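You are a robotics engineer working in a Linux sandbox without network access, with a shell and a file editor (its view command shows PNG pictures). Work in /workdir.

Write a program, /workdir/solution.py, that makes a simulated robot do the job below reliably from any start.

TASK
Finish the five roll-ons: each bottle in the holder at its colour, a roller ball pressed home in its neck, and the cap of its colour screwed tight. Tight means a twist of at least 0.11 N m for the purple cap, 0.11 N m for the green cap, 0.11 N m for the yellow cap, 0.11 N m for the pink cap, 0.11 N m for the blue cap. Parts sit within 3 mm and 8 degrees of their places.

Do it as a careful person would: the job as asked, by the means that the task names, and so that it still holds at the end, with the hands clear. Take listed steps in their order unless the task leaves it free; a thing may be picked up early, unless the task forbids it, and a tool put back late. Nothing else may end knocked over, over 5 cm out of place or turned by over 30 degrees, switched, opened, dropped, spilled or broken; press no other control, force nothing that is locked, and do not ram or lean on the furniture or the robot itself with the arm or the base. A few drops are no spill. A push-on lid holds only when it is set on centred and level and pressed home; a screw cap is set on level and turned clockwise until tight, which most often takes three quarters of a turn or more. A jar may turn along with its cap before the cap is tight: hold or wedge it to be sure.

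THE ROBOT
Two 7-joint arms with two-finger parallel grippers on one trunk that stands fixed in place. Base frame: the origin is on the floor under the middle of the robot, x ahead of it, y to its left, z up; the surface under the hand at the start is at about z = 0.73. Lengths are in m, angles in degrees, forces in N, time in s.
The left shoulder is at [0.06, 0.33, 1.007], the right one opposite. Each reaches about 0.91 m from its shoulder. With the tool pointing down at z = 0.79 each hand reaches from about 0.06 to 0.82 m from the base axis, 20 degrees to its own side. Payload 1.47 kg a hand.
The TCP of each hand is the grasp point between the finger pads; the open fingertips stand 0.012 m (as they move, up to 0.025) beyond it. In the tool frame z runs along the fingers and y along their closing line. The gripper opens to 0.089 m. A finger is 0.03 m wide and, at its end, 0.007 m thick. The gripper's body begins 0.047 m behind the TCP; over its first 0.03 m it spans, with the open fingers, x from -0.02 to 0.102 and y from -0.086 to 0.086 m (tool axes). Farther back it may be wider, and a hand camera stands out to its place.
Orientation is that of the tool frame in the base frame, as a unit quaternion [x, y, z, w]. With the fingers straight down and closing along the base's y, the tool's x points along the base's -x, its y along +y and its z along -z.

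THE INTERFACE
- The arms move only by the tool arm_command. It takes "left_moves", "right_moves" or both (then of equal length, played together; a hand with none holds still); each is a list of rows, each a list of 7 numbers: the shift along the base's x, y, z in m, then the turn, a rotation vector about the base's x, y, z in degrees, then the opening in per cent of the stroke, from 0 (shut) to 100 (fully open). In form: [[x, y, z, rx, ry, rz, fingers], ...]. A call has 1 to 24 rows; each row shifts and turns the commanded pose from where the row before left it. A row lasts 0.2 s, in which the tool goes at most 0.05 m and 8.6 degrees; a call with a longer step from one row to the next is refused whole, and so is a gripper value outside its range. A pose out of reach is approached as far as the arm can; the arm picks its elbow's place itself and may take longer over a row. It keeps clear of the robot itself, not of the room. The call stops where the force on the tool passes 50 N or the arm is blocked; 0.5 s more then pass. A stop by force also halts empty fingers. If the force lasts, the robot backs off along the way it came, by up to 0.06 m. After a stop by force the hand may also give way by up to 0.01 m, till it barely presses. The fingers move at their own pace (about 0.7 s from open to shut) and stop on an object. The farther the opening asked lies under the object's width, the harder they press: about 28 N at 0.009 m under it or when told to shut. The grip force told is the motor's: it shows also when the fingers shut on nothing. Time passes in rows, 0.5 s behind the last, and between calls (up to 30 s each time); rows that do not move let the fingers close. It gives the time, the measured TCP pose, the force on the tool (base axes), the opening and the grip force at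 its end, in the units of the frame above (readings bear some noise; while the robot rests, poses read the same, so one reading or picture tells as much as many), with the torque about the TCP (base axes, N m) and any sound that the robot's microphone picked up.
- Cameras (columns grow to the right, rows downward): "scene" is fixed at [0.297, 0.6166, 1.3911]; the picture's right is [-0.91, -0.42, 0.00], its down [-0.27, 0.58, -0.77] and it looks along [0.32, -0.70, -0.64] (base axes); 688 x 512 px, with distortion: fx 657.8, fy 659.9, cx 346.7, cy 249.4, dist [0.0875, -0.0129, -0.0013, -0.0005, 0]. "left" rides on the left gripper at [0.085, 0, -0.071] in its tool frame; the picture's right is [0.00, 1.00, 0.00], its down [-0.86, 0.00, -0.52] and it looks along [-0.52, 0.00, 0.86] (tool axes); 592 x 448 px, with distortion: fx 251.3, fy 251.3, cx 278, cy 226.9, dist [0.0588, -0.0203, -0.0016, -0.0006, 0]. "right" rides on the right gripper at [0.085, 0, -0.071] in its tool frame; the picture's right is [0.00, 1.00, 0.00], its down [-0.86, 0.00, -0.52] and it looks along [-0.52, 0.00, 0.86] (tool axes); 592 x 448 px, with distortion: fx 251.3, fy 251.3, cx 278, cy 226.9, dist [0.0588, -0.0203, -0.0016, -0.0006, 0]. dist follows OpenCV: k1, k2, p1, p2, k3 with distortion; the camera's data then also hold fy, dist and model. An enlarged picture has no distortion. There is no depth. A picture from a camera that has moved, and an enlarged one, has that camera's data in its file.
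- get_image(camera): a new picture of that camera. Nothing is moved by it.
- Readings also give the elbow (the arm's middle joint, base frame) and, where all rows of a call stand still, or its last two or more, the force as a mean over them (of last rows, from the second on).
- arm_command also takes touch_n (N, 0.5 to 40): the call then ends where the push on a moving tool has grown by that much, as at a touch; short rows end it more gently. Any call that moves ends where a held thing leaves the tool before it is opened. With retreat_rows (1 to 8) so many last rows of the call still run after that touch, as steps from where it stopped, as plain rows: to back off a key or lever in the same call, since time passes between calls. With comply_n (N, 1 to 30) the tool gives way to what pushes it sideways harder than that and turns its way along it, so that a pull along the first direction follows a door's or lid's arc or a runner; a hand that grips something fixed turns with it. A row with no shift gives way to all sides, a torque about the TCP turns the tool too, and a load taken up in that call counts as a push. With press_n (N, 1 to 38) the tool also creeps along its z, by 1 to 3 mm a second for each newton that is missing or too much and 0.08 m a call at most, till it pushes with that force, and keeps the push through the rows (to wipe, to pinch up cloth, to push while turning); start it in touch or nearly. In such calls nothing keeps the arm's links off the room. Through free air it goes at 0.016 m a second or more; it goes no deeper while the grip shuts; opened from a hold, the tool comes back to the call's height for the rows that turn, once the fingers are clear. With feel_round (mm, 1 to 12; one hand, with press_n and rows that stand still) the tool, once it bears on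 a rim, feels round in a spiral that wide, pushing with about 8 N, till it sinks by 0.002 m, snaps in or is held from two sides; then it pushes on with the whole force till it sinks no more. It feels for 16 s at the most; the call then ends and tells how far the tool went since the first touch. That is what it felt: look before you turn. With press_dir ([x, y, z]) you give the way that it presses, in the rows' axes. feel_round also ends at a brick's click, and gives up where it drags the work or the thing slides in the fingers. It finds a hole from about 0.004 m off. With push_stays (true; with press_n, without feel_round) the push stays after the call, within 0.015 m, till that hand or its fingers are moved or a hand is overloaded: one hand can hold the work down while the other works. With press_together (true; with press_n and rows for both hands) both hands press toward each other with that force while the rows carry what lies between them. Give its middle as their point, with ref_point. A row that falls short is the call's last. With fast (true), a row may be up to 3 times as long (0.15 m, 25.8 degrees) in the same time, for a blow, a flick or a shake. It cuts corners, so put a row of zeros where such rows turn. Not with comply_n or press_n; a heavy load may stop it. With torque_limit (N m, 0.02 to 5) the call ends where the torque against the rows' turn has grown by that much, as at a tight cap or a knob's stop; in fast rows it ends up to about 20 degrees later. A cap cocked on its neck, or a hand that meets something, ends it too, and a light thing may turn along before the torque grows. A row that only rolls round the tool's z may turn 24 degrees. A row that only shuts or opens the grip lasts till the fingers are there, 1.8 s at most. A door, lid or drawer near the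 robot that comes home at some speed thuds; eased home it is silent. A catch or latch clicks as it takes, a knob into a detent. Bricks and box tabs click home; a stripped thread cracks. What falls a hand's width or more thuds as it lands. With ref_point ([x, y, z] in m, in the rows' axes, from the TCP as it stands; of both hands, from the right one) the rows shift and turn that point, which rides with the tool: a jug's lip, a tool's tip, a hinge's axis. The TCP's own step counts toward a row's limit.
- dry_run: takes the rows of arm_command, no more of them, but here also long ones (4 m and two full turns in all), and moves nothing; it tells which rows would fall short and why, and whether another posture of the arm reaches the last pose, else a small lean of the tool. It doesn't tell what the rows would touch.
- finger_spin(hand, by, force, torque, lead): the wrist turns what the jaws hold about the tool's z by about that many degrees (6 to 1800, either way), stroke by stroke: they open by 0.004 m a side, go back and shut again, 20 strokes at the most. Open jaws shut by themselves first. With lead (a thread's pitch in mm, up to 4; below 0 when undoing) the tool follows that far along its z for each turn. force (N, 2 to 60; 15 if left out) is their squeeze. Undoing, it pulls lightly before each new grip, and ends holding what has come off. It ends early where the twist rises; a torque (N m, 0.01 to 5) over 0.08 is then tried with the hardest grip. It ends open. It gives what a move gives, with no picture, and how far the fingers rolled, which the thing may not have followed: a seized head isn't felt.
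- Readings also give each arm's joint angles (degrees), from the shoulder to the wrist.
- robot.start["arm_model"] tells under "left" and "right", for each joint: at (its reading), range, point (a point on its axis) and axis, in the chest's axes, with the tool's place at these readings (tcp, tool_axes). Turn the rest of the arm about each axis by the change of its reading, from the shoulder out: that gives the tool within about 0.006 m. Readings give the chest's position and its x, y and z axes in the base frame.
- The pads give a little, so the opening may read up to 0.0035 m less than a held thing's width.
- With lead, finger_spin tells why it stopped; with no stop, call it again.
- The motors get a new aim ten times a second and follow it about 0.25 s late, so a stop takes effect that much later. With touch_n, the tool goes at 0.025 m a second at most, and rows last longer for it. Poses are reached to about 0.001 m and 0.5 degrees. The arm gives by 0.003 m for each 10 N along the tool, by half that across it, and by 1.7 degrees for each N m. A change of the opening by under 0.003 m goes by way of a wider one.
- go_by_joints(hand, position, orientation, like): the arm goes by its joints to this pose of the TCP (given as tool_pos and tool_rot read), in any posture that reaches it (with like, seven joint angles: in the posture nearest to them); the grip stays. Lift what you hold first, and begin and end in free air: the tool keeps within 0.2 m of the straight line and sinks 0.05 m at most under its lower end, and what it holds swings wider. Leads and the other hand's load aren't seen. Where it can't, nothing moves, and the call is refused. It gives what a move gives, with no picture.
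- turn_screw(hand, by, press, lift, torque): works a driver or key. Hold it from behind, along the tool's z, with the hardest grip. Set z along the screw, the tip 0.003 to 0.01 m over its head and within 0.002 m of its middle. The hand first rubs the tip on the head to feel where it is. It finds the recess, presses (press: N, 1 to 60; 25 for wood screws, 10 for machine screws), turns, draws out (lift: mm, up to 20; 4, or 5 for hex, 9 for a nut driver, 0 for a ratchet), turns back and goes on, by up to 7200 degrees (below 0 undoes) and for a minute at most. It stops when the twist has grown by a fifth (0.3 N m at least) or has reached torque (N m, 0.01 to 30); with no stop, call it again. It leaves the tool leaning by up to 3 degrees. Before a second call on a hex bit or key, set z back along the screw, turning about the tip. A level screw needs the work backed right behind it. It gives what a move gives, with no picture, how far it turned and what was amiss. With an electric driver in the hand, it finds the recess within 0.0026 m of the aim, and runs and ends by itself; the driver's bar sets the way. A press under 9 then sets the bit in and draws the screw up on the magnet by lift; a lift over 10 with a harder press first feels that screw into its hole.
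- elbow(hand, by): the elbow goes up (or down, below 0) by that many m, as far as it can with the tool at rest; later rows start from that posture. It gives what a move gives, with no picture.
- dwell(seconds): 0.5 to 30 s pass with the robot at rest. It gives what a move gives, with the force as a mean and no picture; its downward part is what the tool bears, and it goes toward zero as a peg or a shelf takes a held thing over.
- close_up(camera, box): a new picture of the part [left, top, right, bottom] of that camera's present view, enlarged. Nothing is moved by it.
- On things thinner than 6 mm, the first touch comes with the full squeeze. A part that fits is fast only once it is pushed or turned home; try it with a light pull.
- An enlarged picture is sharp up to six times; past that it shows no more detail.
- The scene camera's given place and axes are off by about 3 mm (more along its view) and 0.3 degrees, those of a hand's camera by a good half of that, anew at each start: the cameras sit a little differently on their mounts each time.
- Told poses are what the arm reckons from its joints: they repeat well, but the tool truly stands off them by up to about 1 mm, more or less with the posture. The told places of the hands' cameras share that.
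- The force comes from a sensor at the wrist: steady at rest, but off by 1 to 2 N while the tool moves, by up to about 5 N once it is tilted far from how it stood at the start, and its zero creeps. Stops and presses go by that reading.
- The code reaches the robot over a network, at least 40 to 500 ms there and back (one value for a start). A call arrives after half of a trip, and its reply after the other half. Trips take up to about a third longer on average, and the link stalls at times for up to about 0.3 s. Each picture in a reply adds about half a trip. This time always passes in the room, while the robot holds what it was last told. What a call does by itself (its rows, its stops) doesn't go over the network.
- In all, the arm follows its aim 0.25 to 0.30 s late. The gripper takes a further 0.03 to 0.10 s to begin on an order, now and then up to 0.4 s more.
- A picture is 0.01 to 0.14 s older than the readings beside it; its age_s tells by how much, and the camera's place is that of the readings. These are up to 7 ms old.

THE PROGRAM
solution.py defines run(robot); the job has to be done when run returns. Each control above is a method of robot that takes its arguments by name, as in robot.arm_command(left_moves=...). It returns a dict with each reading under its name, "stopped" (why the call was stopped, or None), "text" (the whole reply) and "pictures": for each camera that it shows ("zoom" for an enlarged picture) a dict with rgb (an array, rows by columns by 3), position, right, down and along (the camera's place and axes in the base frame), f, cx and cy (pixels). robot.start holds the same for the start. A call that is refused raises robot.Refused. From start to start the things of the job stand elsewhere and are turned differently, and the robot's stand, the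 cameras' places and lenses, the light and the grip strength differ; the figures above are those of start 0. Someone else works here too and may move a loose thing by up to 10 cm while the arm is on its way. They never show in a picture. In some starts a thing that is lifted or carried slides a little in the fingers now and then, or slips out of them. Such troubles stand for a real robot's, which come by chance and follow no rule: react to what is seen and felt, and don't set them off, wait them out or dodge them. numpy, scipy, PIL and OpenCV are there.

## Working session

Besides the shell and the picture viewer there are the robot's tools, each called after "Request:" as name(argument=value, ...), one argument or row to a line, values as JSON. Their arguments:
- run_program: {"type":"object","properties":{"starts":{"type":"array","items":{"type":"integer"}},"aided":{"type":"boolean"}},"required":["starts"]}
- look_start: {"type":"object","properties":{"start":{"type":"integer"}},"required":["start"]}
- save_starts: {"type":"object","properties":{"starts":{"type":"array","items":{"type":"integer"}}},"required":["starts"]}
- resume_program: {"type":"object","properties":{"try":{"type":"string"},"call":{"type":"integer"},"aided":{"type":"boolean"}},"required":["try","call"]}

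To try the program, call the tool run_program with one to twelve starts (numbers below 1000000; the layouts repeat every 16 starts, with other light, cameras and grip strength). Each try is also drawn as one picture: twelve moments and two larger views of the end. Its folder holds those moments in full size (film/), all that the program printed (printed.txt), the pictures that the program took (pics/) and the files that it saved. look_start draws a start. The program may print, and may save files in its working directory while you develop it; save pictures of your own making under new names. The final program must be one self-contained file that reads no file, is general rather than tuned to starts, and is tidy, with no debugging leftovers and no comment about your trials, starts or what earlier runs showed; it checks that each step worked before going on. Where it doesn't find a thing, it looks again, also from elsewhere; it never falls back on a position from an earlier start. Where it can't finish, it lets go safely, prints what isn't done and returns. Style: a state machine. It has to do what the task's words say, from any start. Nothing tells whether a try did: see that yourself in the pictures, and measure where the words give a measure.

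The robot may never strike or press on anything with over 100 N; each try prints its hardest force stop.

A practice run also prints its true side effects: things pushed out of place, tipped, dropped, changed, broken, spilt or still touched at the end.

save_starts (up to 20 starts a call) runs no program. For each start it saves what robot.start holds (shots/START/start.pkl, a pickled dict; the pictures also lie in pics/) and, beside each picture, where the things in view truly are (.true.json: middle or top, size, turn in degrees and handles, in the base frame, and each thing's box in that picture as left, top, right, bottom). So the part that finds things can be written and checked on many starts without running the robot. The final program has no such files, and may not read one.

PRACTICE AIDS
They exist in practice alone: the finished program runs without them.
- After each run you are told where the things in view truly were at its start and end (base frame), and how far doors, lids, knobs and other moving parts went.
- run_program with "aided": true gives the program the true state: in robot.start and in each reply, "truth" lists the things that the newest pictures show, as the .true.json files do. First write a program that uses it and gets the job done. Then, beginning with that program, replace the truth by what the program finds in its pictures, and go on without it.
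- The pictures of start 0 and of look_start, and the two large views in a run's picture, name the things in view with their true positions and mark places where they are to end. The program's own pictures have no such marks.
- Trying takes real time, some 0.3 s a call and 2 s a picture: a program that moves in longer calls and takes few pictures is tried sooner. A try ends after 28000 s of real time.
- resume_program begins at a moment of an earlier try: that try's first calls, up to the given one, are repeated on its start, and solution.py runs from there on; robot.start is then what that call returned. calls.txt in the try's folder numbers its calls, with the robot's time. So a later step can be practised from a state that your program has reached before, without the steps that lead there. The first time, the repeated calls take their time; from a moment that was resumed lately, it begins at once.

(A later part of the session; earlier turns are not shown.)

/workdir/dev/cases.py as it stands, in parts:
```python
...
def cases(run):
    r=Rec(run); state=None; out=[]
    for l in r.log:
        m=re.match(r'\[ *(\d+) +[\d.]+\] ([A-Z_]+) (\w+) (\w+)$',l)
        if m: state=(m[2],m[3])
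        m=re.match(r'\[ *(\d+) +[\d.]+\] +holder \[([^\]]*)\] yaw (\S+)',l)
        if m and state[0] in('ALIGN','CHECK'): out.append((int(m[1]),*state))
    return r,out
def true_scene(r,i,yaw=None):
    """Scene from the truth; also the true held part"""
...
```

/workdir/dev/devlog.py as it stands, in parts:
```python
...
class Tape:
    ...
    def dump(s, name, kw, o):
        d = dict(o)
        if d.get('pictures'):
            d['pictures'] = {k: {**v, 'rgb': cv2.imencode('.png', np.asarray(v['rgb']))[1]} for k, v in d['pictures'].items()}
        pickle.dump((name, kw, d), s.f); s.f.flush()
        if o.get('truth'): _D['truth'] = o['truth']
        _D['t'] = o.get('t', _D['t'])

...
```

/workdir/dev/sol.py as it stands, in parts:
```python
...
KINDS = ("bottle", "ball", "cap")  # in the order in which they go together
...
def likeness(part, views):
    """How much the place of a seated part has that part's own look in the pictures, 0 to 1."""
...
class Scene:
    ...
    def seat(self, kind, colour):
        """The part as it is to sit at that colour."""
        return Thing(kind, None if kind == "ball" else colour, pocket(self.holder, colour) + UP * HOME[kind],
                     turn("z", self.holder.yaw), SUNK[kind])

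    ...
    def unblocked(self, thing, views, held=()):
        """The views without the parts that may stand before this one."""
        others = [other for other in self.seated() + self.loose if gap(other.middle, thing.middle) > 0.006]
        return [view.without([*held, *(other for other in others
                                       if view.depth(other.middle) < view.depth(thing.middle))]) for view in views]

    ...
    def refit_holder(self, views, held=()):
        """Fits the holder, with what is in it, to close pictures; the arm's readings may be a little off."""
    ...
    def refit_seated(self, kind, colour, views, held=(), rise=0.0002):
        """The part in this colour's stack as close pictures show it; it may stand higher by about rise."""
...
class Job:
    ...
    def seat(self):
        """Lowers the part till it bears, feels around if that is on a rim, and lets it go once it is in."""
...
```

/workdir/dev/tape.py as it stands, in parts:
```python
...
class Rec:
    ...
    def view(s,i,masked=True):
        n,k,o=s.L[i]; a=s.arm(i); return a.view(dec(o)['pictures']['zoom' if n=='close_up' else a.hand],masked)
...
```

```bash
cd /workdir && cat dev/s3_fit.py dev/s4_find.py
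```

```text
# ---------------------------------------------------------------------------- fitting shapes

def outline(pieces, thing, view, count):
    """Points on the outline of these pieces: in the base frame, and their normals in the picture."""
    hulls = []
    for piece in map(thing.world, pieces):
        pixels = view.project(piece)
        order = cv2.convexHull(pixels.astype(np.float32), returnPoints=False).ravel()
        side = np.roll(pixels[order], -1, axis=0) - pixels[order]
        length = np.hypot(*side.T) + 1e-9
        hulls.append((piece[order], pixels[order], length, side[:, ::-1] * (1, -1) / length[:, None]))
    spacing = max(hull[2].sum() for hull in hulls) / count
    points, normals = [], []
    for hull in hulls:
        corners, _, length, normal = hull
        ends = np.cumsum(length)
        along = np.arange(min(spacing, ends[-1]) / 2, ends[-1], spacing)
        index = np.searchsorted(ends, along)
        share = ((along - ends[index]) / length[index] + 1)[:, None]
        spots = corners[index] * (1 - share) + np.roll(corners, -1, axis=0)[index] * share
        pixels, outside = view.project(spots), np.ones(len(spots), bool)
        for other in hulls:
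            if other is not hull:
                outside &= (pixels @ other[3].T - (other[1] * other[3]).sum(1)).max(1) > 0
        points.append(spots[outside])
        normals.append(normal[index][outside])
    return np.vstack(points), np.vstack(normals)


def labels(bottle, view):
    """The bottle's labels that face the camera, in its own frame."""
    sides = [(box((WIDTH["bottle"] / 2,), *LABEL) @ R.T, R[:, 0]) for R in (turn("z", 90 * n) for n in range(4))]
    return [label for label, normal in sides if view.facing(bottle.world(label.mean(0)), bottle.R @ normal) > 0.12]


def features(thing, view):
    """What outlines the thing shows in this view: (pieces, the map they stand out in, samples)."""
    if thing.kind == "holder":
        return [(SHAPES["holder"], "white", 100)] + [
            ([patch(index)], colour, 60) for index, colour in enumerate(thing.colour)]
    if thing.kind == "pads":
        return [(SHAPES["pads"][:2], "black", 150), (SHAPES["pads"][2:], "black", 150)]
    pieces = [np.maximum(piece, (-1, -1, thing.sunk)) for piece in SHAPES[thing.kind]]
    if thing.kind == "bottle":
        return [(pieces, thing.colour + " bottle", 80)] + [([label], thing.colour, 30) for label in labels(thing, view)]
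    return [(pieces, {"ball": "ball", "rack": "brown"}.get(thing.kind, thing.colour), 70)]


def trace(thing, view, reach):
    """Yields each visible outline, with pixels along lines across it out to reach either side."""
    if view.depth(thing.middle) < 0.03:
        return
    for pieces, name, count in features(thing, view):
        points, normals = outline(pieces, thing, view, count)
        step = np.maximum(reach * view.focal[0] / np.maximum(view.depth(points), 0.03), 3) / 8
        lines = (view.project(points)[:, None]
                 + normals[:, None] * (step[:, None] * np.arange(-10, 11))[..., None])
        seen = view.read(view.clear, lines[:, (6, 10, 14)]).min(1) > 0.9
        if thing.kind == "holder":  # its shaded sides do not stand out from the table
            seen &= thing.local(points)[:, 2] > HOLDER_SIZE[2] - 1e-4
        if thing.kind == "bottle" and view.facing(thing.middle, thing.axis) > 0.8:  # its foot mirrors the table
            seen &= thing.local(points)[:, 2] > LABEL[1][0] - 1e-4
        if seen.any():
            yield name, points[seen], normals[seen], step[seen], lines[seen]


def traces(sights, reach):
    return ((view, found) for thing, views in sights for view in views for found in trace(thing, view, reach))


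def find_edges(view, name, lines, sharp):
    """Where along each line the edge lies, in steps from its middle, and how sure that is."""
    likeness, clear = view.read(view.map(name), lines), view.read(view.clear, lines)
    drop = (likeness[:, :-4] + likeness[:, 1:-3] - likeness[:, 3:-1] - likeness[:, 4:]) / 2
    drop = np.maximum(drop, 0) * np.minimum(clear[:, :-4], clear[:, 4:])
    sure, offsets = drop.max(1), np.arange(-8, 9)
    if sharp:
        colours = view.read(view.contrast, lines)
        sure = ramp(likeness[:, :7].mean(1) - likeness[:, -7:].mean(1), 0.05, 0.5) * clear.min(1)
        drop = np.linalg.norm(colours[:, 3:-1] - colours[:, 1:-3], axis=2)
    peak = (drop * np.exp(-offsets ** 2 / 128)).argmax(1)
    top = np.take_along_axis(drop, peak[:, None], 1)
    crest = np.maximum(drop - 0.6 * top, 0) * (abs(np.arange(17) - peak[:, None]) <= 4)
    return (crest @ offsets) / (crest.sum(1) + 1e-9), sure


def slide(direction, spread):
    return np.r_[direction, 0, 0, 0] * spread


def pivot(axis, spread):
    return np.r_[0, 0, 0, axis] * np.radians(spread)


def fit_together(sights, freedoms, reaches, sharp=False):
    """Moves things as one body till their outlines lie on the edges in the pictures.

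    Sights are pairs of a thing and its views; the first thing is given back, as it was moved.
    A freedom is a slide or a pivot, as long as the body may plausibly be off that way.
    """
    freedoms = np.array(freedoms)
    amounts = np.zeros(len(freedoms))
    for reach in reaches:
        centre, rows, misses, weights = sights[0][0].middle, [], [], []
        for view, (name, points, normals, step, lines) in traces(sights, reach):
            offset, sure = find_edges(view, name, lines, sharp)
            moves = freedoms[:, None, :3] + np.cross(freedoms[:, None, 3:], points - centre)
            pixels = (view.project(points + 1e-3 * moves) - lines[:, 10]) * 1e3
            rows.append((pixels * normals).sum(2).T / step[:, None])
            misses.append(offset)
            weights.append(sure)
        if not rows:
            break
        rows, misses, weights = np.vstack(rows), np.concatenate(misses), np.concatenate(weights)
        change = np.zeros(len(freedoms))
        for tolerance in (8, 4, 2.5, 2):
            trusted = rows.T * (weights / (1 + ((misses - rows @ change) / tolerance) ** 2) ** 2 / 16)
            change = np.linalg.solve(trusted @ rows + np.eye(len(freedoms)), trusted @ misses - amounts)
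        amounts += change
        twist = change @ freedoms
        spin = Rotation.from_rotvec(twist[3:]).as_matrix()
        sights = [(thing.at(centre + twist[:3] + spin @ (thing.p - centre), spin @ thing.R), views)
                  for thing, views in sights]
    thing = copy.copy(sights[0][0])
    thing.score = match(sights)
    return thing


def fit(thing, views, freedoms, reaches, sharp=False):
    return fit_together([(thing, views)], freedoms, reaches, sharp)


def match(sights, reach=0.002):
    """How well the things' outlines agree with the pictures, 0 to 1. For the holder, colours alone count."""
    total = count = 0.0
    for view, (name, *_, lines) in traces(sights, reach):
        if name in COLOURS or sights[0][0].kind != "holder":
            likeness = view.read(view.map(name), lines[:, (3, 5, 15, 17)])
            total += (likeness[:, :2].mean(1) - likeness[:, 2:].mean(1)).sum()
            count += len(lines)
    return total / max(count, 40)


def best_fit(guesses):
    return max(guesses, key=lambda guess: guess.score)


def on_floor(thing):
    """The freedoms of a thing that rests on a level surface."""
    level = [slide((1, 0, 0), 0.02), slide((0, 1, 0), 0.02)]
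    round_ = thing.kind in ("ball", "cap") and not thing.lying
    return level if round_ else level + [pivot(UP, 30)]


def camera_error(view, p, R):
    """How far the hand camera sits from its nominal place, told by the open fingers in a picture."""
    pads = Thing("pads", None, p, R)
    view.hide([pads.world(box((-0.015,), (-0.2, 0.2), (-0.06, -0.012)))], 0)
    freedoms = [slide(axis, 0.003) for axis in R.T]
    guesses = [fit(pads.at(p + R @ (shift, 0, -shift)), [view], freedoms, (0.005, 0.003, 0.002, 0.0015))
               for shift in (-0.003, 0, 0.003)]
    pads = fit(best_fit(guesses), [view], freedoms, (0.001, 0.001), sharp=True)
    return (p - pads.p) @ R, pads.score


# ---------------------------------------------------------------------------- finding things

CELL = 0.002
GRID_X, GRID_Y = np.arange(0.2, 1.0, CELL), np.arange(-0.6, 0.66, CELL)
GRID = np.dstack(np.meshgrid(GRID_X, GRID_Y, indexing="ij"))
NEAR_EDGE = 0.26  # nothing is looked for closer to the robot than this
BOARD_SLOPE = 2.0
LYING_PITCH = {"bottle": 90, "ball": 97, "cap": 90}
HOLES = {"holder": ("bottle", POCKET_PITCH), "rack": ("ball", RACK_PITCH)}
SUNK = {"bottle": 0.020, "ball": BALL_STEM, "cap": 0.0}  # how deep a part stands in its hole
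GOOD_MATCH = {"bottle": 0.33, "ball": 0.45, "cap": 0.5, "holder": 0.5, "rack": 0.3}
DOUBT = 0.2  # taken off a find's match for each time that it has come to nothing


def cell(points):
    index = np.round((np.asarray(points)[..., :2] - (GRID_X[0], GRID_Y[0])) / CELL).astype(int)
    return np.clip(index[..., 0], 0, len(GRID_X) - 1), np.clip(index[..., 1], 0, len(GRID_Y) - 1)


def heights(things):
    """For each cell of the grid, the height of the table or of the highest of these things."""
    result = np.full(GRID.shape[:2], TABLE, np.float32)
    for piece in sorted((p for thing in things for p in thing.pieces), key=lambda p: p[:, 2].max()):
        corners = ((piece[:, 1::-1] - (GRID_Y[0], GRID_X[0])) / CELL * 16).round().astype(np.int32)
        cv2.fillConvexPoly(result, cv2.convexHull(corners), float(piece[:, 2].max()), shift=4)
    return result


def votes(views, name, level):
    """For each cell, how much the pictures agree that it holds this class at that height."""
    points = np.dstack([GRID, np.broadcast_to(level, GRID.shape[:2])]).astype(np.float32)
    total, weight = np.zeros(GRID.shape[:2], np.float32), 1e-3
    for view in views:
        pixels = view.project(points)
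        seen = view.read(view.clear, pixels) / np.maximum(view.depth(points), 0.05)
        total, weight = total + seen * view.read(view.map(name), pixels), weight + seen
    return (total / weight).astype(np.float32)


def blur(image, radius):
    return cv2.GaussianBlur(image, (0, 0), radius / CELL)


def peaks(image, count, least):
    found = np.argwhere((image >= cv2.dilate(image, np.ones((11, 11)))) & (image > least))
    found = found[np.argsort(-image[tuple(found.T)])][:count]
    return [GRID[i, j] for i, j in found]


def best_placement(terms):
    """The place and yaw at which a pattern of (map, offset) terms sums highest."""
    best = (-np.inf, None, None)
    for yaw in range(0, 360, 3):
        total = 0
        for image, offset in terms:
            steps = np.round(turn("z", yaw)[:2, :2] @ offset / (2 * CELL)).astype(int)
            total = total + np.roll(image[::2, ::2], -steps, (0, 1))
        if total.max() > best[0]:
            best = (total.max(), GRID[::2, ::2][np.unravel_index(total.argmax(), total.shape)], yaw)
    return best[1:]


def holder_guesses(views, known):
    """Rough poses of the holder. Its marks are read when it is first seen."""
    top = TABLE + HOLDER_SIZE[2]
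    marks, body = blur(votes(views, "colour", top), 0.004), blur(votes(views, "white", top), 0.004)
    along = (np.arange(5) - 2) * POCKET_PITCH
    xy, yaw = best_placement([(marks, (x, PATCH_Y)) for x in along]
                             + [(0.5 * body, (x, -PATCH_Y)) for x in along]
                             + [(-0.5 * body, (x, y)) for x in along[::2] for y in (-0.05, 0.05)])
    if known:
        return [standing("holder", known.colour, *pose)
                for pose in ((known.p, TABLE, known.yaw), (xy, TABLE, yaw), (xy, TABLE, yaw + 180))]
    holder = standing("holder", None, xy, TABLE, yaw)
    spots = cell(holder.world([patch(index).mean(0) for index in range(5)]))
    reading = np.array([blur(votes(views, colour, top), 0.004)[spots] for colour in COLOURS])
    order = max(itertools.permutations(range(5)), key=lambda order: reading[order, range(5)].sum())
    holder.colour = [COLOURS[index] for index in order]
    return [holder]


def find_rack(views):
    wood = blur(votes(views, "brown", TABLE + RACK_SIZE[2]), 0.004)
    along = (np.arange(6) - 2.5) * 0.04
    xy, yaw = best_placement([(wood, (x, y)) for x in along for y in (-0.01, 0.01)]
                             + [(-wood, (x, y)) for x in along for y in (-0.033, 0.033)]
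                             + [(-2 * wood, (x, 0)) for x in (-0.122, 0.122)])
    rack = standing("rack", None, xy, TABLE, yaw)
    rack = fit(rack, views, on_floor(rack), (0.01, 0.006, 0.004))
    return rack if rack.score > GOOD_MATCH["rack"] else None


def likely_places(kind, colour, views, floor):
    """A map that is high where such a part may be, whichever way up."""
    if kind == "ball":
        white = votes(views, "ball", floor + 0.009)
        return blur(white, 0.004) - 1.5 * blur(white, 0.014)
    if kind == "cap":
        return blur(votes(views, colour, floor + 0.013), 0.006)
    label = blur(votes(views, colour, floor + 0.015) + votes(views, colour, floor + 0.025), 0.005)
    glass = blur(votes(views, "glass", floor + 0.008) + votes(views, "glass", floor + 0.05), 0.008)
    return np.sqrt(label * glass * blur(votes(views, colour + " bottle", floor + 0.015), 0.008)) / 2


def settle(kind, colour, xy, views, fixtures):
    """The pose, standing or fallen, in which such a part near xy best explains the pictures."""
    level, sunk = float(heights(fixtures)[cell(xy)]), 0.0
    views = [view for view in views if view.shows(np.r_[xy, level + 0.01])]
    views = sorted(views, key=lambda view: -view.scale(np.r_[xy, level]))[:4]
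    for fixture in fixtures:
        takes, pitch = HOLES[fixture.kind]
        holes = fixture.world(box((np.arange(5) - 2) * pitch, (0,), (0,)))
        if kind == takes and min(gap(hole, xy) for hole in holes) < 0.009:
            sunk = SUNK[kind]

    def best(guesses):
        return best_fit(fit(guess, views, on_floor(guess), (0.008, 0.005, 0.003)) for guess in guesses)

    def lie(middle, yaw):
        return resting(kind, colour, middle, level, yaw, LYING_PITCH[kind])

    yaws = (0, 30, 60) if kind == "bottle" else (0,)
    upright = best(standing(kind, colour, xy, level - sunk, yaw, sunk) for yaw in yaws)
    fallen = best(lie(xy, yaw) for yaw in range(0, 360, 45))
    fallen = best(lie(fallen.middle + fallen.axis * shift * LENGTH[kind], fallen.yaw + half)
                  for shift in (0, -0.2, 0.2) for half in (0, 180))
    if kind == "bottle":
        on_its_neck = best([resting(kind, colour, upright.p, level, upright.yaw, 180)])
        if on_its_neck.score > max(upright.score, fallen.score) + 0.12:
            return on_its_neck
    return fallen if fallen.score > upright.score + 0.02 else upright


def right_way_round(cap, views):
    """The cap, end for end if the pictures say so: its open end is dark inside a lighter rim."""
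    evidence = 0.0
    for view in (view for view in views if view.shows(cap.middle)):
        seen = fit(cap, [view], [slide(axis, 0.002) for axis in view.axes[:2]], (0.003, 0.002))
        for sign, end in ((1, seen), (-1, seen.flipped())):
            rings = end.world(lathe((0.0112, 0), (0.008, 0)))
            rim, inside = view.read(view.tones[2], view.project(rings)).reshape(2, -1)
            weight = ramp(view.facing(end.p, -end.axis), 0.4, 0.7) * view.shows(rings).all()
            evidence += sign * weight * (min(np.median(rim - inside), 0.6) - 0.3)
    return cap.flipped() if evidence < -0.03 else cap


def strangers(views, things):
    """Heights of whatever else stands about: the space that no picture shows to be empty."""
    empty = []
    for view in views:
        known = view.cover([piece for thing in things for piece in thing.pieces], 4)
        bare = (cv2.blur(view.map("table"), (3, 3)) > 0.6) | known
        bare = cv2.morphologyEx(bare.astype(np.uint8), cv2.MORPH_OPEN, np.ones((7, 7)))
        _, labels, stats, _ = cv2.connectedComponentsWithStats(bare, connectivity=4)
        empty.append((bare * (stats[labels, cv2.CC_STAT_AREA] > 600) * view.clear).astype(np.float32))
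    coarse = GRID[::2, ::2]
    result, solid = np.full(coarse.shape[:2], TABLE, np.float32), coarse[..., 0] > NEAR_EDGE
    for z in TABLE + np.arange(0.004, 0.27, 0.008):
        points = np.c_[coarse[solid], np.full(solid.sum(), z)]
        seen = np.max([view.read(image, view.project(points)) for view, image in zip(views, empty)], axis=0)
        solid[solid] = seen < 0.9
        result[solid] = z + 0.004
    result = cv2.resize(result, GRID.shape[1::-1], interpolation=cv2.INTER_NEAREST)
    board = boards([view.without(things) for view in views], result > TABLE + 0.1)
    slope = TABLE + BOARD_SLOPE * CELL * np.cumsum(board, axis=0)
    return np.where(board, np.minimum(slope, TABLE + 0.27), result).astype(np.float32)


def boards(views, tall):
    """The cells under the instruction boards, which lean away at the back.

    A board shows as something tall and wide or, in light that gives it the table's hue, by its long pale foot.
    """
    pale = cv2.blur(votes(views, "pale", TABLE), (5, 3))
    foot = pale - np.roll(pale, 8, axis=0) > 0.035
    found = [cv2.morphologyEx((mask & (GRID[..., 0] > 0.7)).astype(np.uint8), cv2.MORPH_OPEN, np.ones(size))
             for mask, size in ((tall, (9, 41)), (foot, (1, 61)))]
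    return cv2.dilate(np.maximum.accumulate(np.maximum(*found), axis=0), np.ones((5, 5))) > 0


def bare(view, point, radius=0.003):
    """Whether the picture, as far as it shows that place, has nothing but table there."""
    spots = point + box(*[np.linspace(-radius, radius, 7)] * 2, (0,))
    table = view.read(view.map("table"), view.project(spots[view.shows(spots)]))
    return table.sum() >= 0.8 * len(table)


def shiny_top(ball, view):
    """Whether a close picture shows the mirroring steel ball on this white part."""
    centre = ball.world((0, 0, 0.022))
    spots = centre + box(*[np.linspace(-0.003, 0.003, 9)] * 2, (0,)) @ view.axes
    light = view.read(view.tones[2], view.project(spots))
    return ball.lying or np.ptp(np.percentile(light, (5, 95))) > 0.3


def likeness(part, views):
    """How much the place of a seated part has that part's own look in the pictures, 0 to 1."""
    pixels = [np.zeros(1)]
    for view in views:
        pieces = labels(part, view) if part.kind == "bottle" else SHAPES[part.kind]
        pieces = pieces[1:2] if part.kind == "ball" else pieces  # its flange, which hides the dark neck
        pixels.append(view.map(part.colour or "ball")[view.cover(map(part.world, pieces)) & (view.clear > 0.9)])
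    return np.concatenate(pixels).mean()


def find_parts(views, wanted, fixtures, seated, doubts):
    """Looks for the wanted (kind, colour) parts all over the table; of two alike, the nearer to the holder wins."""
    floor = heights(fixtures)
    taken = cv2.dilate((heights(seated) > TABLE).astype(np.uint8), np.ones((7, 7))) > 0
    zone = (GRID[..., 0] > NEAR_EDGE) & (GRID[..., 0] < 0.93) & ~taken
    parts = []
    for kind, colour in dict.fromkeys(wanted):
        count = wanted.count((kind, colour))
        spots = peaks(likely_places(kind, colour, views, floor) * zone, 2 * count + 2, 0.1)
        guesses = [settle(kind, colour, xy, views, fixtures) for xy in spots]
        for guess in guesses:
            guess.score -= DOUBT * sum(gap(guess.middle, doubt.middle) < 0.012 for doubt in doubts)
        for guess in sorted(guesses, key=lambda guess: 0.4 * gap(guess.middle, fixtures[0].p) - guess.score):
            apart = all(gap(guess.middle, part.middle) > 0.012 for part in parts if part.kind == kind)
            if count and apart and guess.score > GOOD_MATCH[kind]:
                parts.append(guess)
                count -= 1
    return parts
```

```bash
cd /workdir && cat dev/s5_plan.py; cat dev/devlog.py dev/t_chaos.py dev/ed.py; cat tmp/a10.py tmp/two.sh tmp/g4.py
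```

```text
# ---------------------------------------------------------------------------- planning

UPPER_ARM, FOREARM, WRIST_BACK, WRIST_OFFSET = 0.2977, 0.3511, 0.2468, 0.076
SHOULDER = {hand: np.array([0.06, 0.33 * SIDE[hand], 1.007]) for hand in HANDS}
PARK = {hand: np.array([0.3, 0.45 * SIDE[hand], 1.0]) for hand in HANDS}
CRUISE = TABLE + 0.122  # the fingers and their load travel above this, clear of every part
TILTS = (0, 8, 16, 24, 31, 37)
ANY_YAW = range(0, 360, 15)
ASIDES = (0, -0.006, 0.006)


@cache
def hand_corners(opening):
    return np.vstack(finger_pieces(opening) + BODY_PIECES)


@dataclass
class Pose:
    """A pose of the tool with its closing line level.

    At yaw 0 the hand camera faces ahead; the tilt leans the fingers toward the camera's side.
    """
    p: np.ndarray
    yaw: float
    tilt: float

    @cached_property
    def R(self):
        return turn("z", self.yaw) @ turn("y", -self.tilt) @ np.diag([1.0, -1.0, -1.0])

    def shifted(self, shift):
        return Pose(self.p + shift, self.yaw, self.tilt)

    def near(self, other, distance, angle):
        return (np.linalg.norm(self.p - other.p) < distance and abs(wrap(self.yaw - other.yaw)) < angle
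                and abs(self.tilt - other.tilt) < max(angle / 4, 1))

    def toward(self, other, share):
        return Pose(self.p + share * (other.p - self.p), self.yaw + share * (other.yaw - self.yaw),
                    self.tilt + share * (other.tilt - self.tilt))

    def steps(self, other, step, turn_step=8.2):
        """Poses on the straight way to the other one."""
        angle = np.hypot(other.yaw - self.yaw, other.tilt - self.tilt)
        count = int(max(np.linalg.norm(other.p - self.p) / step, angle / turn_step) + 1)
        return [self.toward(other, (index + 1) / count) for index in range(count)]

    def world(self, local):
        return local @ self.R.T + self.p

    def take(self, thing):
        """The thing in the tool frame."""
        return thing.at((thing.p - self.p) @ self.R, self.R.T @ thing.R)

    def hold(self, held):
        """The held thing in the base frame."""
        return held.at(self.world(held.p), self.R @ held.R)

    def cruising(self, opening, held=None):
        """This pose at the height for travelling."""
        points = np.vstack([hand_corners(opening), *(held.pieces if held else [])])
        return self.shifted(UP * (CRUISE - self.world(points)[:, 2].min()))

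    def unwound(self, hand):
        """This pose with the yaw that the wrist reaches without winding up."""
        ahead = heading(self.p - WRIST_BACK * self.R[:, 2] - SHOULDER[hand])
        return Pose(self.p, ahead + wrap(self.yaw - ahead), self.tilt)


def pinching(point, yaw, tilt, width):
    """The pose whose fingertips, shut to that width, end at that point."""
    pose = Pose(np.asarray(point, float), yaw, tilt)
    return pose.shifted(-pose.R[:, 2] * fingertip(width))


def strain(hand, pose):
    """A cost for how awkward the pose is for the arm; infinite where it is out of reach."""
    along = pose.R[:, 2]
    wrist = pose.p - WRIST_BACK * along
    other = HANDS[1 - HANDS.index(hand)]
    if any(gap(point, place) < 0.26 for point in (pose.p, wrist) for place in (PARK[other], SHOULDER[other])):
        return np.inf
    wrist = wrist - SHOULDER[hand]
    twist = abs(wrap(pose.yaw - heading(wrist)))
    aside = wrist - (wrist @ along) * along
    wrist = wrist - WRIST_OFFSET * aside / np.linalg.norm(aside)
    span = np.linalg.norm(wrist)
    if not 0.2 < span < 0.638 or twist > 125:
        return np.inf
    droop = np.degrees(np.arccos((FOREARM ** 2 + span ** 2 - UPPER_ARM ** 2) / (2 * FOREARM * span))
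                       - np.arcsin(wrist[2] / span))
    forearm, side, above = (turn("z", heading(wrist)) @ turn("y", droop)).T
    bend = np.degrees(np.arccos(along @ forearm))
    swivel = abs(heading((-along @ above, along @ side)))
    if bend < 14 or swivel > 110:
        return np.inf
    return (3 * ramp(span, 0.605, 0.638) ** 2 + 2 * ramp(bend, 30, 14) ** 2
            + (twist / 110) ** 2 + (swivel / 90) ** 2)


def scatter(pieces, spacing):
    """Points all through these convex pieces."""
    share = np.linspace(0, 1, 17)[:, None, None, None]
    points = np.vstack([(piece[:, None] * share + piece * (1 - share)).reshape(-1, 3) for piece in pieces])
    points = points[np.unique(np.round(points / spacing), axis=0, return_index=True)[1]]
    return np.vstack([points, *pieces])


@cache
def hand_points(*openings):
    """Points of the hand at these openings, and the room that each one is to be given."""
    fingers = [finger_pieces(opening) for opening in openings]
    ends = scatter([pieces[index] for pieces in fingers for index in (0, 1, 4, 5)], 0.005)
    links = scatter([pieces[index] for pieces in fingers for index in (2, 3, 6, 7)], 0.008)
    body = scatter(BODY_PIECES, 0.014)
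    margins = np.repeat((0.0005, 0.003, 0.008), (len(ends), len(links), len(body)))
    return np.vstack([ends, links, body]), margins


class Room:
    """The free room over the table: at each level, the distance to whatever is higher."""
    LEVELS = TABLE + np.r_[np.arange(0, 0.12, 0.002), np.arange(0.12, 0.29, 0.01)]

    def __init__(self, height):
        free = (cv2.distanceTransform((height < level + 2e-4).astype(np.uint8), cv2.DIST_L2, 5)
                for level in self.LEVELS)
        self.millimetres = np.array([(np.minimum(cells, 100) * CELL * 1000).astype(np.uint8) for cells in free])

    def clearance(self, pose, *openings):
        points, margins = hand_points(*openings)
        points = pose.world(points)
        level = np.searchsorted(self.LEVELS, points[:, 2] - margins) - 1
        if level.min() < 0:
            return -1.0
        return float((self.millimetres[(level, *cell(points))] / 1000 - CELL / 2 - margins).min())

    def cost(self, hand, pose, width, opening):
        """How hard it is to come straight down to this pose and to shut or open the fingers there."""
        clearance = self.clearance(pose, width, opening)
        if clearance <= 0:
            return np.inf
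        return max(strain(hand, pose), strain(hand, pose.cruising(opening))) + 4 * ramp(clearance, 0.012, 0) ** 2

    def easiest(self, hand, poses, width, openings):
        """Cost, pose and opening of the best of these poses; each further opening costs more."""
        best = (np.inf, None, None)
        for least, pose in sorted(((strain(hand, pose), pose) for pose in poses), key=lambda pair: pair[0]):
            for extra, opening in enumerate(openings):
                if least + extra < best[0]:
                    cost = self.cost(hand, pose, width, opening) + extra
                    best = (cost, pose, opening) if cost < best[0] else best
        return best

    def free_spots(self):
        """The roomiest places on the table in front of the robot, on its left and on its right."""
        middle = (abs(GRID[..., 0] - 0.5) < 0.14) & (abs(GRID[..., 1]) < 0.32)
        room, spots = np.minimum(self.millimetres[0] / 1000, 0.14) * middle, []
        for side in (1, -1) * 4:
            half = room * (side * GRID[..., 1] > 0)
            if half.max() > 0.035:
                spots.append(np.r_[GRID[np.unravel_index(half.argmax(), half.shape)], TABLE])
                room[np.hypot(*np.moveaxis(GRID - spots[-1][:2], 2, 0)) < 0.07] = 0
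        return spots


def finger_dip(tilt):
    """How far a tilted finger's corner hangs below the middle of its end."""
    return 0.0118 * abs(np.sin(np.radians(tilt))) + 0.0042 * (1 - np.cos(np.radians(tilt)))


# How far along a part, from its base, the fingertips end: when it stands, when it is to be stood up,
# and when it is carried lying. A ball is held best by its body, clear of its flange.
GRIP_AT = {"bottle": 0.037, "ball": 0.0118, "cap": 0.014}
RIGHTING_AT = {"bottle": 0.034, "ball": 0.013, "cap": 0.016}
MOVING_AT = {"bottle": 0.029, "ball": 0.027, "cap": 0.0175}
BODY_AT = {"bottle": 0.029, "ball": 0.015, "cap": 0.0175}  # the middle of what there is to hold
RIGHTING_TILT = {"bottle": 50, "ball": 59, "cap": 52}


def span(held):
    """How wide a part in the tool frame is along the closing line."""
    along = min(abs(held.axis[1]), 1)
    return round(LENGTH[held.kind] * along + WIDTH[held.kind] * np.sqrt(1 - along ** 2), 3)


def grip_yaws(part):
    return part.yaw + np.arange(0, 360, 90) if part.kind == "bottle" else ANY_YAW


def upright_grips(part, tilt, aside):
    """Grips on a part that stands on either end, which sits that far off the middle of the pads."""
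    part = part if part.upright else part.flipped()
    height = max(GRIP_AT[part.kind] + 0.003 * np.tan(np.radians(tilt)), part.sunk + finger_dip(tilt) + 0.002)
    if height > GRIP_AT[part.kind] + 0.005:
        return []
    return [pinching(part.world((0, 0, height)) + turn("z", yaw) @ (aside, 0, aside * np.tan(np.radians(tilt))),
                     yaw, tilt, WIDTH[part.kind]) for yaw in grip_yaws(part)]


def lying_grip(part, along, yaw, tilt):
    """The pose whose fingers' ends cross the lying part's axis that far from its base."""
    floor = np.vstack(part.pieces)[:, 2].min()
    point = part.world((0, 0, along))
    rise = max(floor + finger_dip(tilt) + 0.002, point[2] - 0.007) - point[2]
    ahead = rise / np.tan(np.radians(tilt)) if abs(tilt) > 40 else 0
    return pinching(point + turn("z", yaw) @ (ahead, 0, rise), yaw, tilt, WIDTH[part.kind])


def moving_grips(part):
    """Grips that carry a lying part as it lies, each with its cost: least for those straight across it."""
    body, best = part.world((0, 0, BODY_AT[part.kind])), part.world((0, 0, MOVING_AT[part.kind]))
    for angle, tilt in itertools.product(range(0, 360, 6), range(-36, 37, 12)):
        centred = lying_grip(part, BODY_AT[part.kind], part.yaw + angle, tilt)
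        for shift in np.outer(0.006 * np.arange(-2, 3), turn("z", centred.yaw)[:, 0]):
            x, _, z = (body - shift - centred.p) @ centred.R
            if abs(x) < 0.013 and z < fingertip(WIDTH[part.kind]) - 0.003:
                yield 100 * gap(body + shift, best) + abs(tilt) / 20 + 4 * (angle % 180 != 0), centred.shifted(shift)


def righting_grip(part):
    """The slanting grip from which a lying part can be stood up."""
    return lying_grip(part, RIGHTING_AT[part.kind], part.yaw + 180, RIGHTING_TILT[part.kind])


def standing_tilt(held):
    """The tool's tilt at which the held part stands upright."""
    return float(np.degrees(np.arctan2(held.axis[0], -held.axis[2])))


def placing(held, place, yaw, tilt):
    """The pose that has the held part resting on the place."""
    pose = Pose(np.zeros(3), yaw, tilt)
    part = pose.hold(held)
    foot = part.p if part.upright else np.r_[part.middle[:2], np.vstack(part.pieces)[:, 2].min()]
    return pose.shifted(place - foot)


def laying_grips(part):
    """The slanting grips from which a part that stands on its head can be laid down."""
    flat = resting(part.kind, part.colour, part.p, TABLE, 0, 90)
    held = righting_grip(flat).take(flat)
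    return [placing(held, part.flipped().p, yaw, standing_tilt(held)) for yaw in grip_yaws(part)]


def following(grip, before, after):
    """The grip, carried along to where the part truly is; None if it is not much as was thought."""
    spin = wrap(after.yaw - before.yaw, 90) if after.lying or after.kind == "bottle" else 0
    if before.axis @ after.axis < 0.95 or abs(spin) > 15 or gap(before.middle, after.middle) > 0.012:
        return None
    return Pose(after.middle + turn("z", spin) @ (grip.p - before.middle), grip.yaw + spin, grip.tilt)


# ======================================================================= development only
import pickle, time, traceback, builtins
np.set_printoptions(precision=4, suppress=True, linewidth=200)
_D = dict(truth=None, t=0.0, n=0, log=None)


def LOG(*a):
    print(f"[{_D['n']:4d} {_D['t']:6.1f}]", *a, file=_D['log'], flush=True)


class Tape:
    def __init__(s, robot):
        s.r, s.start, s.Refused = robot, robot.start, robot.Refused
        s.f = open('tape.pkl', 'wb')
        s.dump('start', {}, robot.start)

    def dump(s, name, kw, o):
        d = dict(o)
        if d.get('pictures'):
            d['pictures'] = {k: {**v, 'rgb': cv2.imencode('.png', np.asarray(v['rgb']))[1]} for k, v in d['pictures'].items()}
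        pickle.dump((name, kw, d), s.f); s.f.flush()
        if o.get('truth'): _D['truth'] = o['truth']
        _D['t'] = o.get('t', _D['t'])

    def __getattr__(s, name):
        def call(**kw):
            o = getattr(s.r, name)(**kw)
            _D['n'] += 1
            s.dump(name, kw, o)
            extra = [l for l in o['text'].split('\n') if l.startswith(('heard', 'fingers', 'strokes'))]
            if name in ('elbow', 'go_by_joints'): LOG('    ', name, o[kw['hand'] + '_joint angles'])
            if o.get('stopped') or extra or 'touch_n' in kw:
                h = kw.get('hand') or ('left' if 'left_moves' in kw else 'right')
                LOG('   ', name, kw.get('touch_n', ''), (o.get('stopped') or '')[:90], extra, o.get(h + '_tool_pos'), o.get(h + '_force'), o.get(h + '_grip_width'))
            return o
        return call


def VS(th):
    s = f"{th} {th.middle} yaw {th.yaw:.0f} tilt {np.degrees(np.arccos(np.clip(th.axis[2], -1, 1))):.1f} score {th.score:.2f}" if th.kind != 'holder' else f"holder {th.p} yaw {th.yaw:.1f} score {th.score:.2f}"
    if _D['truth']:
        name = 'bottle holder' if th.kind == 'holder' else str(th)
        c = th.middle + (UP * 0.016 if th.kind == 'holder' else 0)
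        T = [t for t in _D['truth'] if t['name'] == name]
        if T:
            t = min(T, key=lambda t: np.linalg.norm(np.array(t['centre']) - c))
            s += f" | err {np.round((c - t['centre']) * 1000, 1)} true yaw {t['yaw']:.0f} tilt {t['tilt']}"
    return s


def _wrap(cls, name, after):
    f = getattr(cls, name)
    def g(self, *a, **k):
        r = f(self, *a, **k)
        after(self, r, *a)
        return r
    g.__name__ = name
    setattr(cls, name, g)


def _state(name):
    f = getattr(Job, name)
    def g(self):
        if name != 'choose': LOG(name.upper(), self.colour, self.arm.hand)
        try:
            r = f(self)
        except Exception as e:
            LOG('  !!', type(e).__name__, e)
            raise
        if name == 'choose' and r == self.approach:
            p = self.plan
            LOG(f"PLAN {p.part} {p.hand} cost {p.cost:.1f} grip {p.grip.p} {p.grip.yaw:.0f}/{p.grip.tilt:.0f} open {p.opening} -> {p.colour} {p.release.p} {p.release.yaw:.0f}/{p.release.tilt:.0f}")
        return r
    g.__name__ = name
    setattr(Job, name, g)


for _n in 'survey choose approach grasp carry align seat set_down check press screw retake inspect recover finish'.split():
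    _state(_n)
_wrap(Scene, 'survey', lambda s, r, *a: [LOG('    ', VS(t)) for t in [s.holder] + s.loose])
_wrap(Scene, 'refit', lambda s, r, *a: LOG('    refit', VS(r)))
_wrap(Scene, 'refit_holder', lambda s, r, *a: LOG('    ', VS(s.holder)))
_wrap(Scene, 'refit_seated', lambda s, r, *a: LOG('    seated', VS(r), 'off', np.round((r.p - s.seat(a[0], a[1]).p) * 1000, 1)))
_wrap(Arm, 'refit_held', lambda s, r, *a: LOG('    held', VS(s.load[0]), 'in hand', np.round(s.held.middle * 1000, 1), 'w', s.width))
_wrap(Scene, 'count', lambda s, r, c, v: LOG('    count', r, [round(float(likeness(s.seat(k, c), s.unblocked(s.seat(k, c), v))), 2) for k in KINDS]))
_wrap(Arm, 'calibrate', lambda s, r: LOG('    camera', s.hand, s.calibrated, np.round((s.camera_at - CAMERA_AT) * 1000, 1)))
_let_go = Job.let_go
def _lg(self):
    LOG('    let go', np.round((self.arm.pose.p - self.plan.release.p) * 1000, 1), 'w', self.arm.width)
    _let_go(self)
Job.let_go = _lg


def run(robot):
    _D['log'] = open('dev.txt', 'w')
    t0 = time.process_time()
    try:
        Job(Tape(robot)).run()
    except Exception:
        traceback.print_exc(); LOG(traceback.format_exc())
    LOG('END cpu', round(time.process_time() - t0))


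_RNG = {}
_carry = Job.carry
def _chaos(self):
    rng = _RNG.setdefault('r', np.random.default_rng(int(abs(self.robot.start['left_tool_pos'][0]) * 1e4 + abs(self.robot.start['right_tool_pos'][1]) * 1e7)))
    arm = self.arm
    if rng.random() < CHAOS and _RNG.get('n', 0) < 5:
        _RNG['n'] = _RNG.get('n', 0) + 1
        goal = self.raised(self.plan.release.unwound(arm.hand)); share = rng.choice([0.0, rng.random(), rng.random(), 0.85, 1.0])
        self.travel(arm.pose.toward(goal, share))
        LOG('CHAOS drop', arm.held, round(share, 2), arm.pose.p)
        arm.opening = WIDTH[arm.held.kind] + 0.008
        d = (goal.p - arm.pose.p); d = d / max(np.linalg.norm(d), 0.03) * 0.012
        arm.play([arm.row(d)] * 2); arm.grip(0)
        self.mind_load()
    return _carry(self)
_chaos.__name__ = 'carry'
Job.carry = _chaos
CHAOS = 0.25


def _rng(self):
    return _RNG.setdefault('q', np.random.default_rng(int(abs(self.robot.start['left_tool_pos'][1]) * 1e4 + abs(self.robot.start['right_tool_pos'][0]) * 1e7)))


_seat = Job.seat
def _soft(self):
    soft = self.arm.held.kind == 'ball' and _rng(self).random() < 0.2
    if soft: LOG('CHAOS soft seat'); PUSH['ball'] = 4
    try: return _seat(self)
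    finally: PUSH['ball'] = 20
_soft.__name__ = 'seat'
Job.seat = _soft

_screw = Job.screw
def _undo(self):
    r = _screw(self)
    if not _RNG.get('undone') and _rng(self).random() < 0.15:
        _RNG['undone'] = True; LOG('CHAOS retake')
        self.top = self.scene.seat('cap', self.colour)
        return self.retake
    return r
_undo.__name__ = 'screw'
Job.screw = _undo
CHAOS = 0.2
def edit(p,*pairs):
    p='/workdir/dev/'+p; s=open(p).read()
    for a,b in pairs:
        if isinstance(a,tuple):
            i=s.index(a[0]); j=s.index(a[1],i) if a[1] else len(s); s=s[:i]+b+s[j:]
        else:
            assert s.count(a)==1,(p,a,s.count(a)); s=s.replace(a,b)
    open(p,'w').write(s)
import sys,time; sys.path.insert(0,'/workdir/dev')
from cases import *
RUNS=[x.split('/')[-1] for x in sorted(glob.glob('/workdir/runs/01[678]_*'))][int(sys.argv[1])::2]; out=[]
def like(part,views,pieces,name):
    return float(np.concatenate([np.zeros(1)]+[v.map(name)[v.cover(map(part.world,pieces))&(v.clear>.9)] for v in views]).mean())
for run in RUNS:
    r,C=cases(run); y0=float(re.search(r'holder .*? yaw (\S+)',' '.join(r.log[:30]))[1]); seen=set()
    for i,st,col in C:
        if st!='CHECK': continue
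        sc,held=true_scene(r,i,y0); key=(col,sc.filled[col],r.L[i][1]['camera'])
        if key in seen: continue
        seen.add(key); V=[r.view(i-1),r.view(i)]
        try: sc.refit_holder(V,[sc.seat(k,col) for k in KINDS])
        except Trouble: print('holder lost',run,i); continue
        b=sc.seat('bottle',col); U=sc.unblocked(b,V); top=[np.maximum(p,(-1,-1,0.055)) for p in SHAPES['bottle']]
        L=[like(b,U,top,col+' bottle'),like(b,U,top[:1],col+' bottle'),like(b,U,top[1:],col+' bottle')]+[float(likeness(sc.seat(k,col),sc.unblocked(sc.seat(k,col),V))) for k in KINDS]
        k=KINDS[max(sc.filled[col]-1,0)]; L.append(sc.refit_seated(k,col,V,rise=.005).score)
        out.append((run,i,sc.filled[col],L))
pickle.dump(out,open(f'tmp/a10_{sys.argv[1]}.pkl','wb'))
#!/bin/bash
python3 $1 0 > tmp/o1.txt 2>&1 & python3 $1 1 > tmp/o2.txt 2>&1; wait; cat tmp/o1.txt tmp/o2.txt
import sys,time; sys.path.insert(0,'/workdir/dev'); sys.path.insert(0,'/workdir/tmp')
from cases import *
ims=[]
for a in sys.argv[1:]:
    run,i=a.split(':'); r=Rec(run); i=int(i)
    ims.append(np.vstack([bgr(r.view(i-1)),bgr(r.view(i)),classes(r.view(i))]))
im=np.hstack(ims); cv2.imwrite('tmp/a.png',cv2.resize(im,None,fx=min(1,1800/im.shape[1]),fy=min(1,1800/im.shape[1]),interpolation=cv2.INTER_AREA))
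```

```bash
cd /workdir && cat dev/cases.py dev/tape.py && cat > tmp/a11.py <<'EOF'
import sys,time; sys.path.insert(0,'/workdir/dev')
from cases import *
RUNS=[x.split('/')[-1] for x in sorted(glob.glob('/workdir/runs/01[678]_*'))][int(sys.argv[1])::2]; out=[]
for run in RUNS:
    r,C=cases(run); y0=float(re.search(r'holder .*? yaw (\S+)',' '.join(r.log[:30]))[1]); seen=set()
    for i,st,col in C:
        if st!='CHECK': continue
        sc,held=true_scene(r,i,y0); key=(col,sc.filled[col],r.L[i][1]['camera'])
        if key in seen and not (run,i) in (('018_start42',412),('018_start36',303),('018_start36',326)): continue
        seen.add(key); V=[r.view(i-1),r.view(i)]
        try: sc.refit_holder(V,[sc.seat(k,col) for k in KINDS])
        except Trouble: print('holder lost',run,i); continue
        n=sc.filled[col]
        L=[float(likeness(sc.seat(k,col),sc.unblocked(sc.seat(k,col),V))) for k in KINDS]
        S=[]
        for k in KINDS:
            S.append(sc.refit_seated(k,col,V,rise=.005).score)
        sc.filled[col]=0
        S.append(sc.refit_seated('bottle',col,V,rise=.005).score)
        out.append((run,i,n,L,S))
pickle.dump(out,open(f'tmp/a11_{sys.argv[1]}.pkl','wb'))
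EOF
time tmp/two.sh tmp/a11.py
```

```text
"""Close looks from tapes, with the true state."""
from tape import *
def cases(run):
    r=Rec(run); state=None; out=[]
    for l in r.log:
        m=re.match(r'\[ *(\d+) +[\d.]+\] ([A-Z_]+) (\w+) (\w+)$',l)
        if m: state=(m[2],m[3])
        m=re.match(r'\[ *(\d+) +[\d.]+\] +holder \[([^\]]*)\] yaw (\S+)',l)
        if m and state[0] in('ALIGN','CHECK'): out.append((int(m[1]),*state))
    return r,out
def true_scene(r,i,yaw=None):
    """Scene from the truth; also the true held part"""
    T=r.truth(i); sc=Scene(); h=[t for t in r.L[0][2]['truth'] if t['name']=='bottle holder'][0]
    h=([t for t in T if t['name']=='bottle holder'] or [h])[0]
    sc.holder=standing('holder',list(COLOURS),h['centre'],TABLE,h['yaw'] if yaw is None else yaw)
    a=r.arm(i); held=[]; seen={}
    for j in range(i+1):
        for t in r.L[j][2].get('truth') or []:
            if t['name'].split()[-1] in('bottle','cap'): seen[t['name']]=t
    balls=[t for t in T if t['name']=='roller ball']
    for t in list(seen.values())+balls:
        c,k=t['name'].split(); c=None if k=='ball' else c; p=np.array(t['centre'])
        th=standing(k,c,p,p[2]-LENGTH[k]/2,t['yaw'])
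        if np.linalg.norm(p-a.pose.p)<0.04 and abs(a.width-WIDTH[k])<.004: held.append(th); continue
        for col in COLOURS:
            if gap(p,pocket(sc.holder,col))<0.004 and abs(p[2]-sc.seat(k,col).middle[2])<0.008:
                sc.filled[col]=max(sc.filled[col],KINDS.index(k)+1); break
        else: sc.loose.append(th)
    return sc,held
import pickle,sys,numpy as np,cv2,glob,re
sys.path.insert(0,'/workdir'); sys.path.insert(0,'/workdir/dev')
from sol import *
from data import bgr,classes,draw,showmap,mont
np.set_printoptions(precision=4,suppress=True,linewidth=200)
def tape(run):
    L=[]
    with open(f'/workdir/runs/{run}/tape.pkl','rb') as f:
        while True:
            try: L.append(pickle.load(f))
            except (EOFError,pickle.UnpicklingError): break
    return L
def dec(o):
    o=dict(o)
    if o.get('pictures'): o['pictures']={k:{**v,'rgb':cv2.imdecode(v['rgb'],1)} for k,v in o['pictures'].items()}
    return o
class Rec:
    """Offline access to a tape: arms as they were at any call."""
    Refused=ValueError
    def __init__(s,run):
        s.L=tape(run); s.start=dec(s.L[0][2]); s.arms={h:Arm(s,h) for h in HANDS}; s.run=run
        s.log=open(f'/workdir/runs/{run}/dev.txt').read().split('\n')
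        for h in HANDS:
            pics=[i for i,(n,k,o) in enumerate(s.L) if n=='get_image' and k['camera']==h][:5]
            zoom=[i for i,(n,k,o) in enumerate(s.L) if n=='close_up' and k['camera']==h][0]
            a=s.arms[h]; a.table_rgb=table_colour([s.view(i) for i in pics[1:]])
            v=s.view(zoom,False); e,sc=camera_error(v,a.pose.p,v.axes.T@CAMERA_AXES); a.camera_at=CAMERA_AT+e
    def arm(s,i,h=None):
        h=h or s.L[i][1]['camera']; a=s.arms[h]
        while h+'_tool_pos' not in s.L[i][2]: i-=1
        a.read(s.L[i][2]); return a
    def view(s,i,masked=True):
        n,k,o=s.L[i]; a=s.arm(i); return a.view(dec(o)['pictures']['zoom' if n=='close_up' else a.hand],masked)
    def truth(s,i):
        while not s.L[i][2].get('truth'): i-=1
        return s.L[i][2]['truth']
    def true(s,i,name,near=None):
        T=[t for t in s.truth(i) if t['name']==name]
        return T[0] if near is None else min(T,key=lambda t:np.linalg.norm(np.array(t['centre'])-near))
    def calls(s,a,b):
        for i in range(a,b+1):
            n,k,o=s.L[i]; h=k.get('hand') or k.get('camera') or ('left' if 'left_moves' in k else 'right')
            rows=np.array(k.get(h+'_moves',[[0]*7]))
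            print(i,n,h[0],len(rows),rows.sum(0)[:6].round(3),round(rows[-1][6]),{a:b for a,b in k.items() if 'moves' not in a and a not in('hand','camera')},o.get(h+'_tool_pos',''),o.get(h+'_joint angles',''),o.get(h+'_grip_width',''),(o.get('stopped') or '')[:70],[l[:260] for l in o['text'].split('\n') if not l.startswith(('t:','left_','right_','chest','stopped')) and l] if n in('arm_command','dry_run','finger_spin') else '')
def events(r):
    """(type, call, kind, colour, logged middle, yaw, tilt)"""
    out=[]
    for l in r.log:
        m=re.match(r'\[ *(\d+) +[\d.]+\] +(refit|held|seated) (\w+) (\w+) \[([^\]]*)\] yaw (\S+) tilt (\S+)',l)
        if m: out.append((m[2],int(m[1]),m[4],None if m[4]=='ball' else m[3],np.array(m[5].split(),float),float(m[6]),float(m[7])))
    return out
def grasps(r):
    """for each pick: approach call, grip call, held calls"""
    E=events(r); out=[]
    for k,e in enumerate(E):
        if e[0]=='refit':
            H=[]
            for f in E[k+1:]:
                if f[0]=='refit': break
                if f[0]=='held': H.append(f[1])
            if H:
                h=r.L[e[1]][1]['camera']
                g=[i for i in range(e[1],H[0]) if r.L[i][0]=='arm_command' and h+'_moves' in r.L[i][1] and r.L[i][1][h+'_moves'][0][6]==0][0]
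                out.append((e,h,g,H))
    return out
if __name__=='__main__':
    Rec(sys.argv[1]).calls(int(sys.argv[2]),int(sys.argv[3]))
real	3m4.667s
user	5m48.652s
sys	0m2.138s
```

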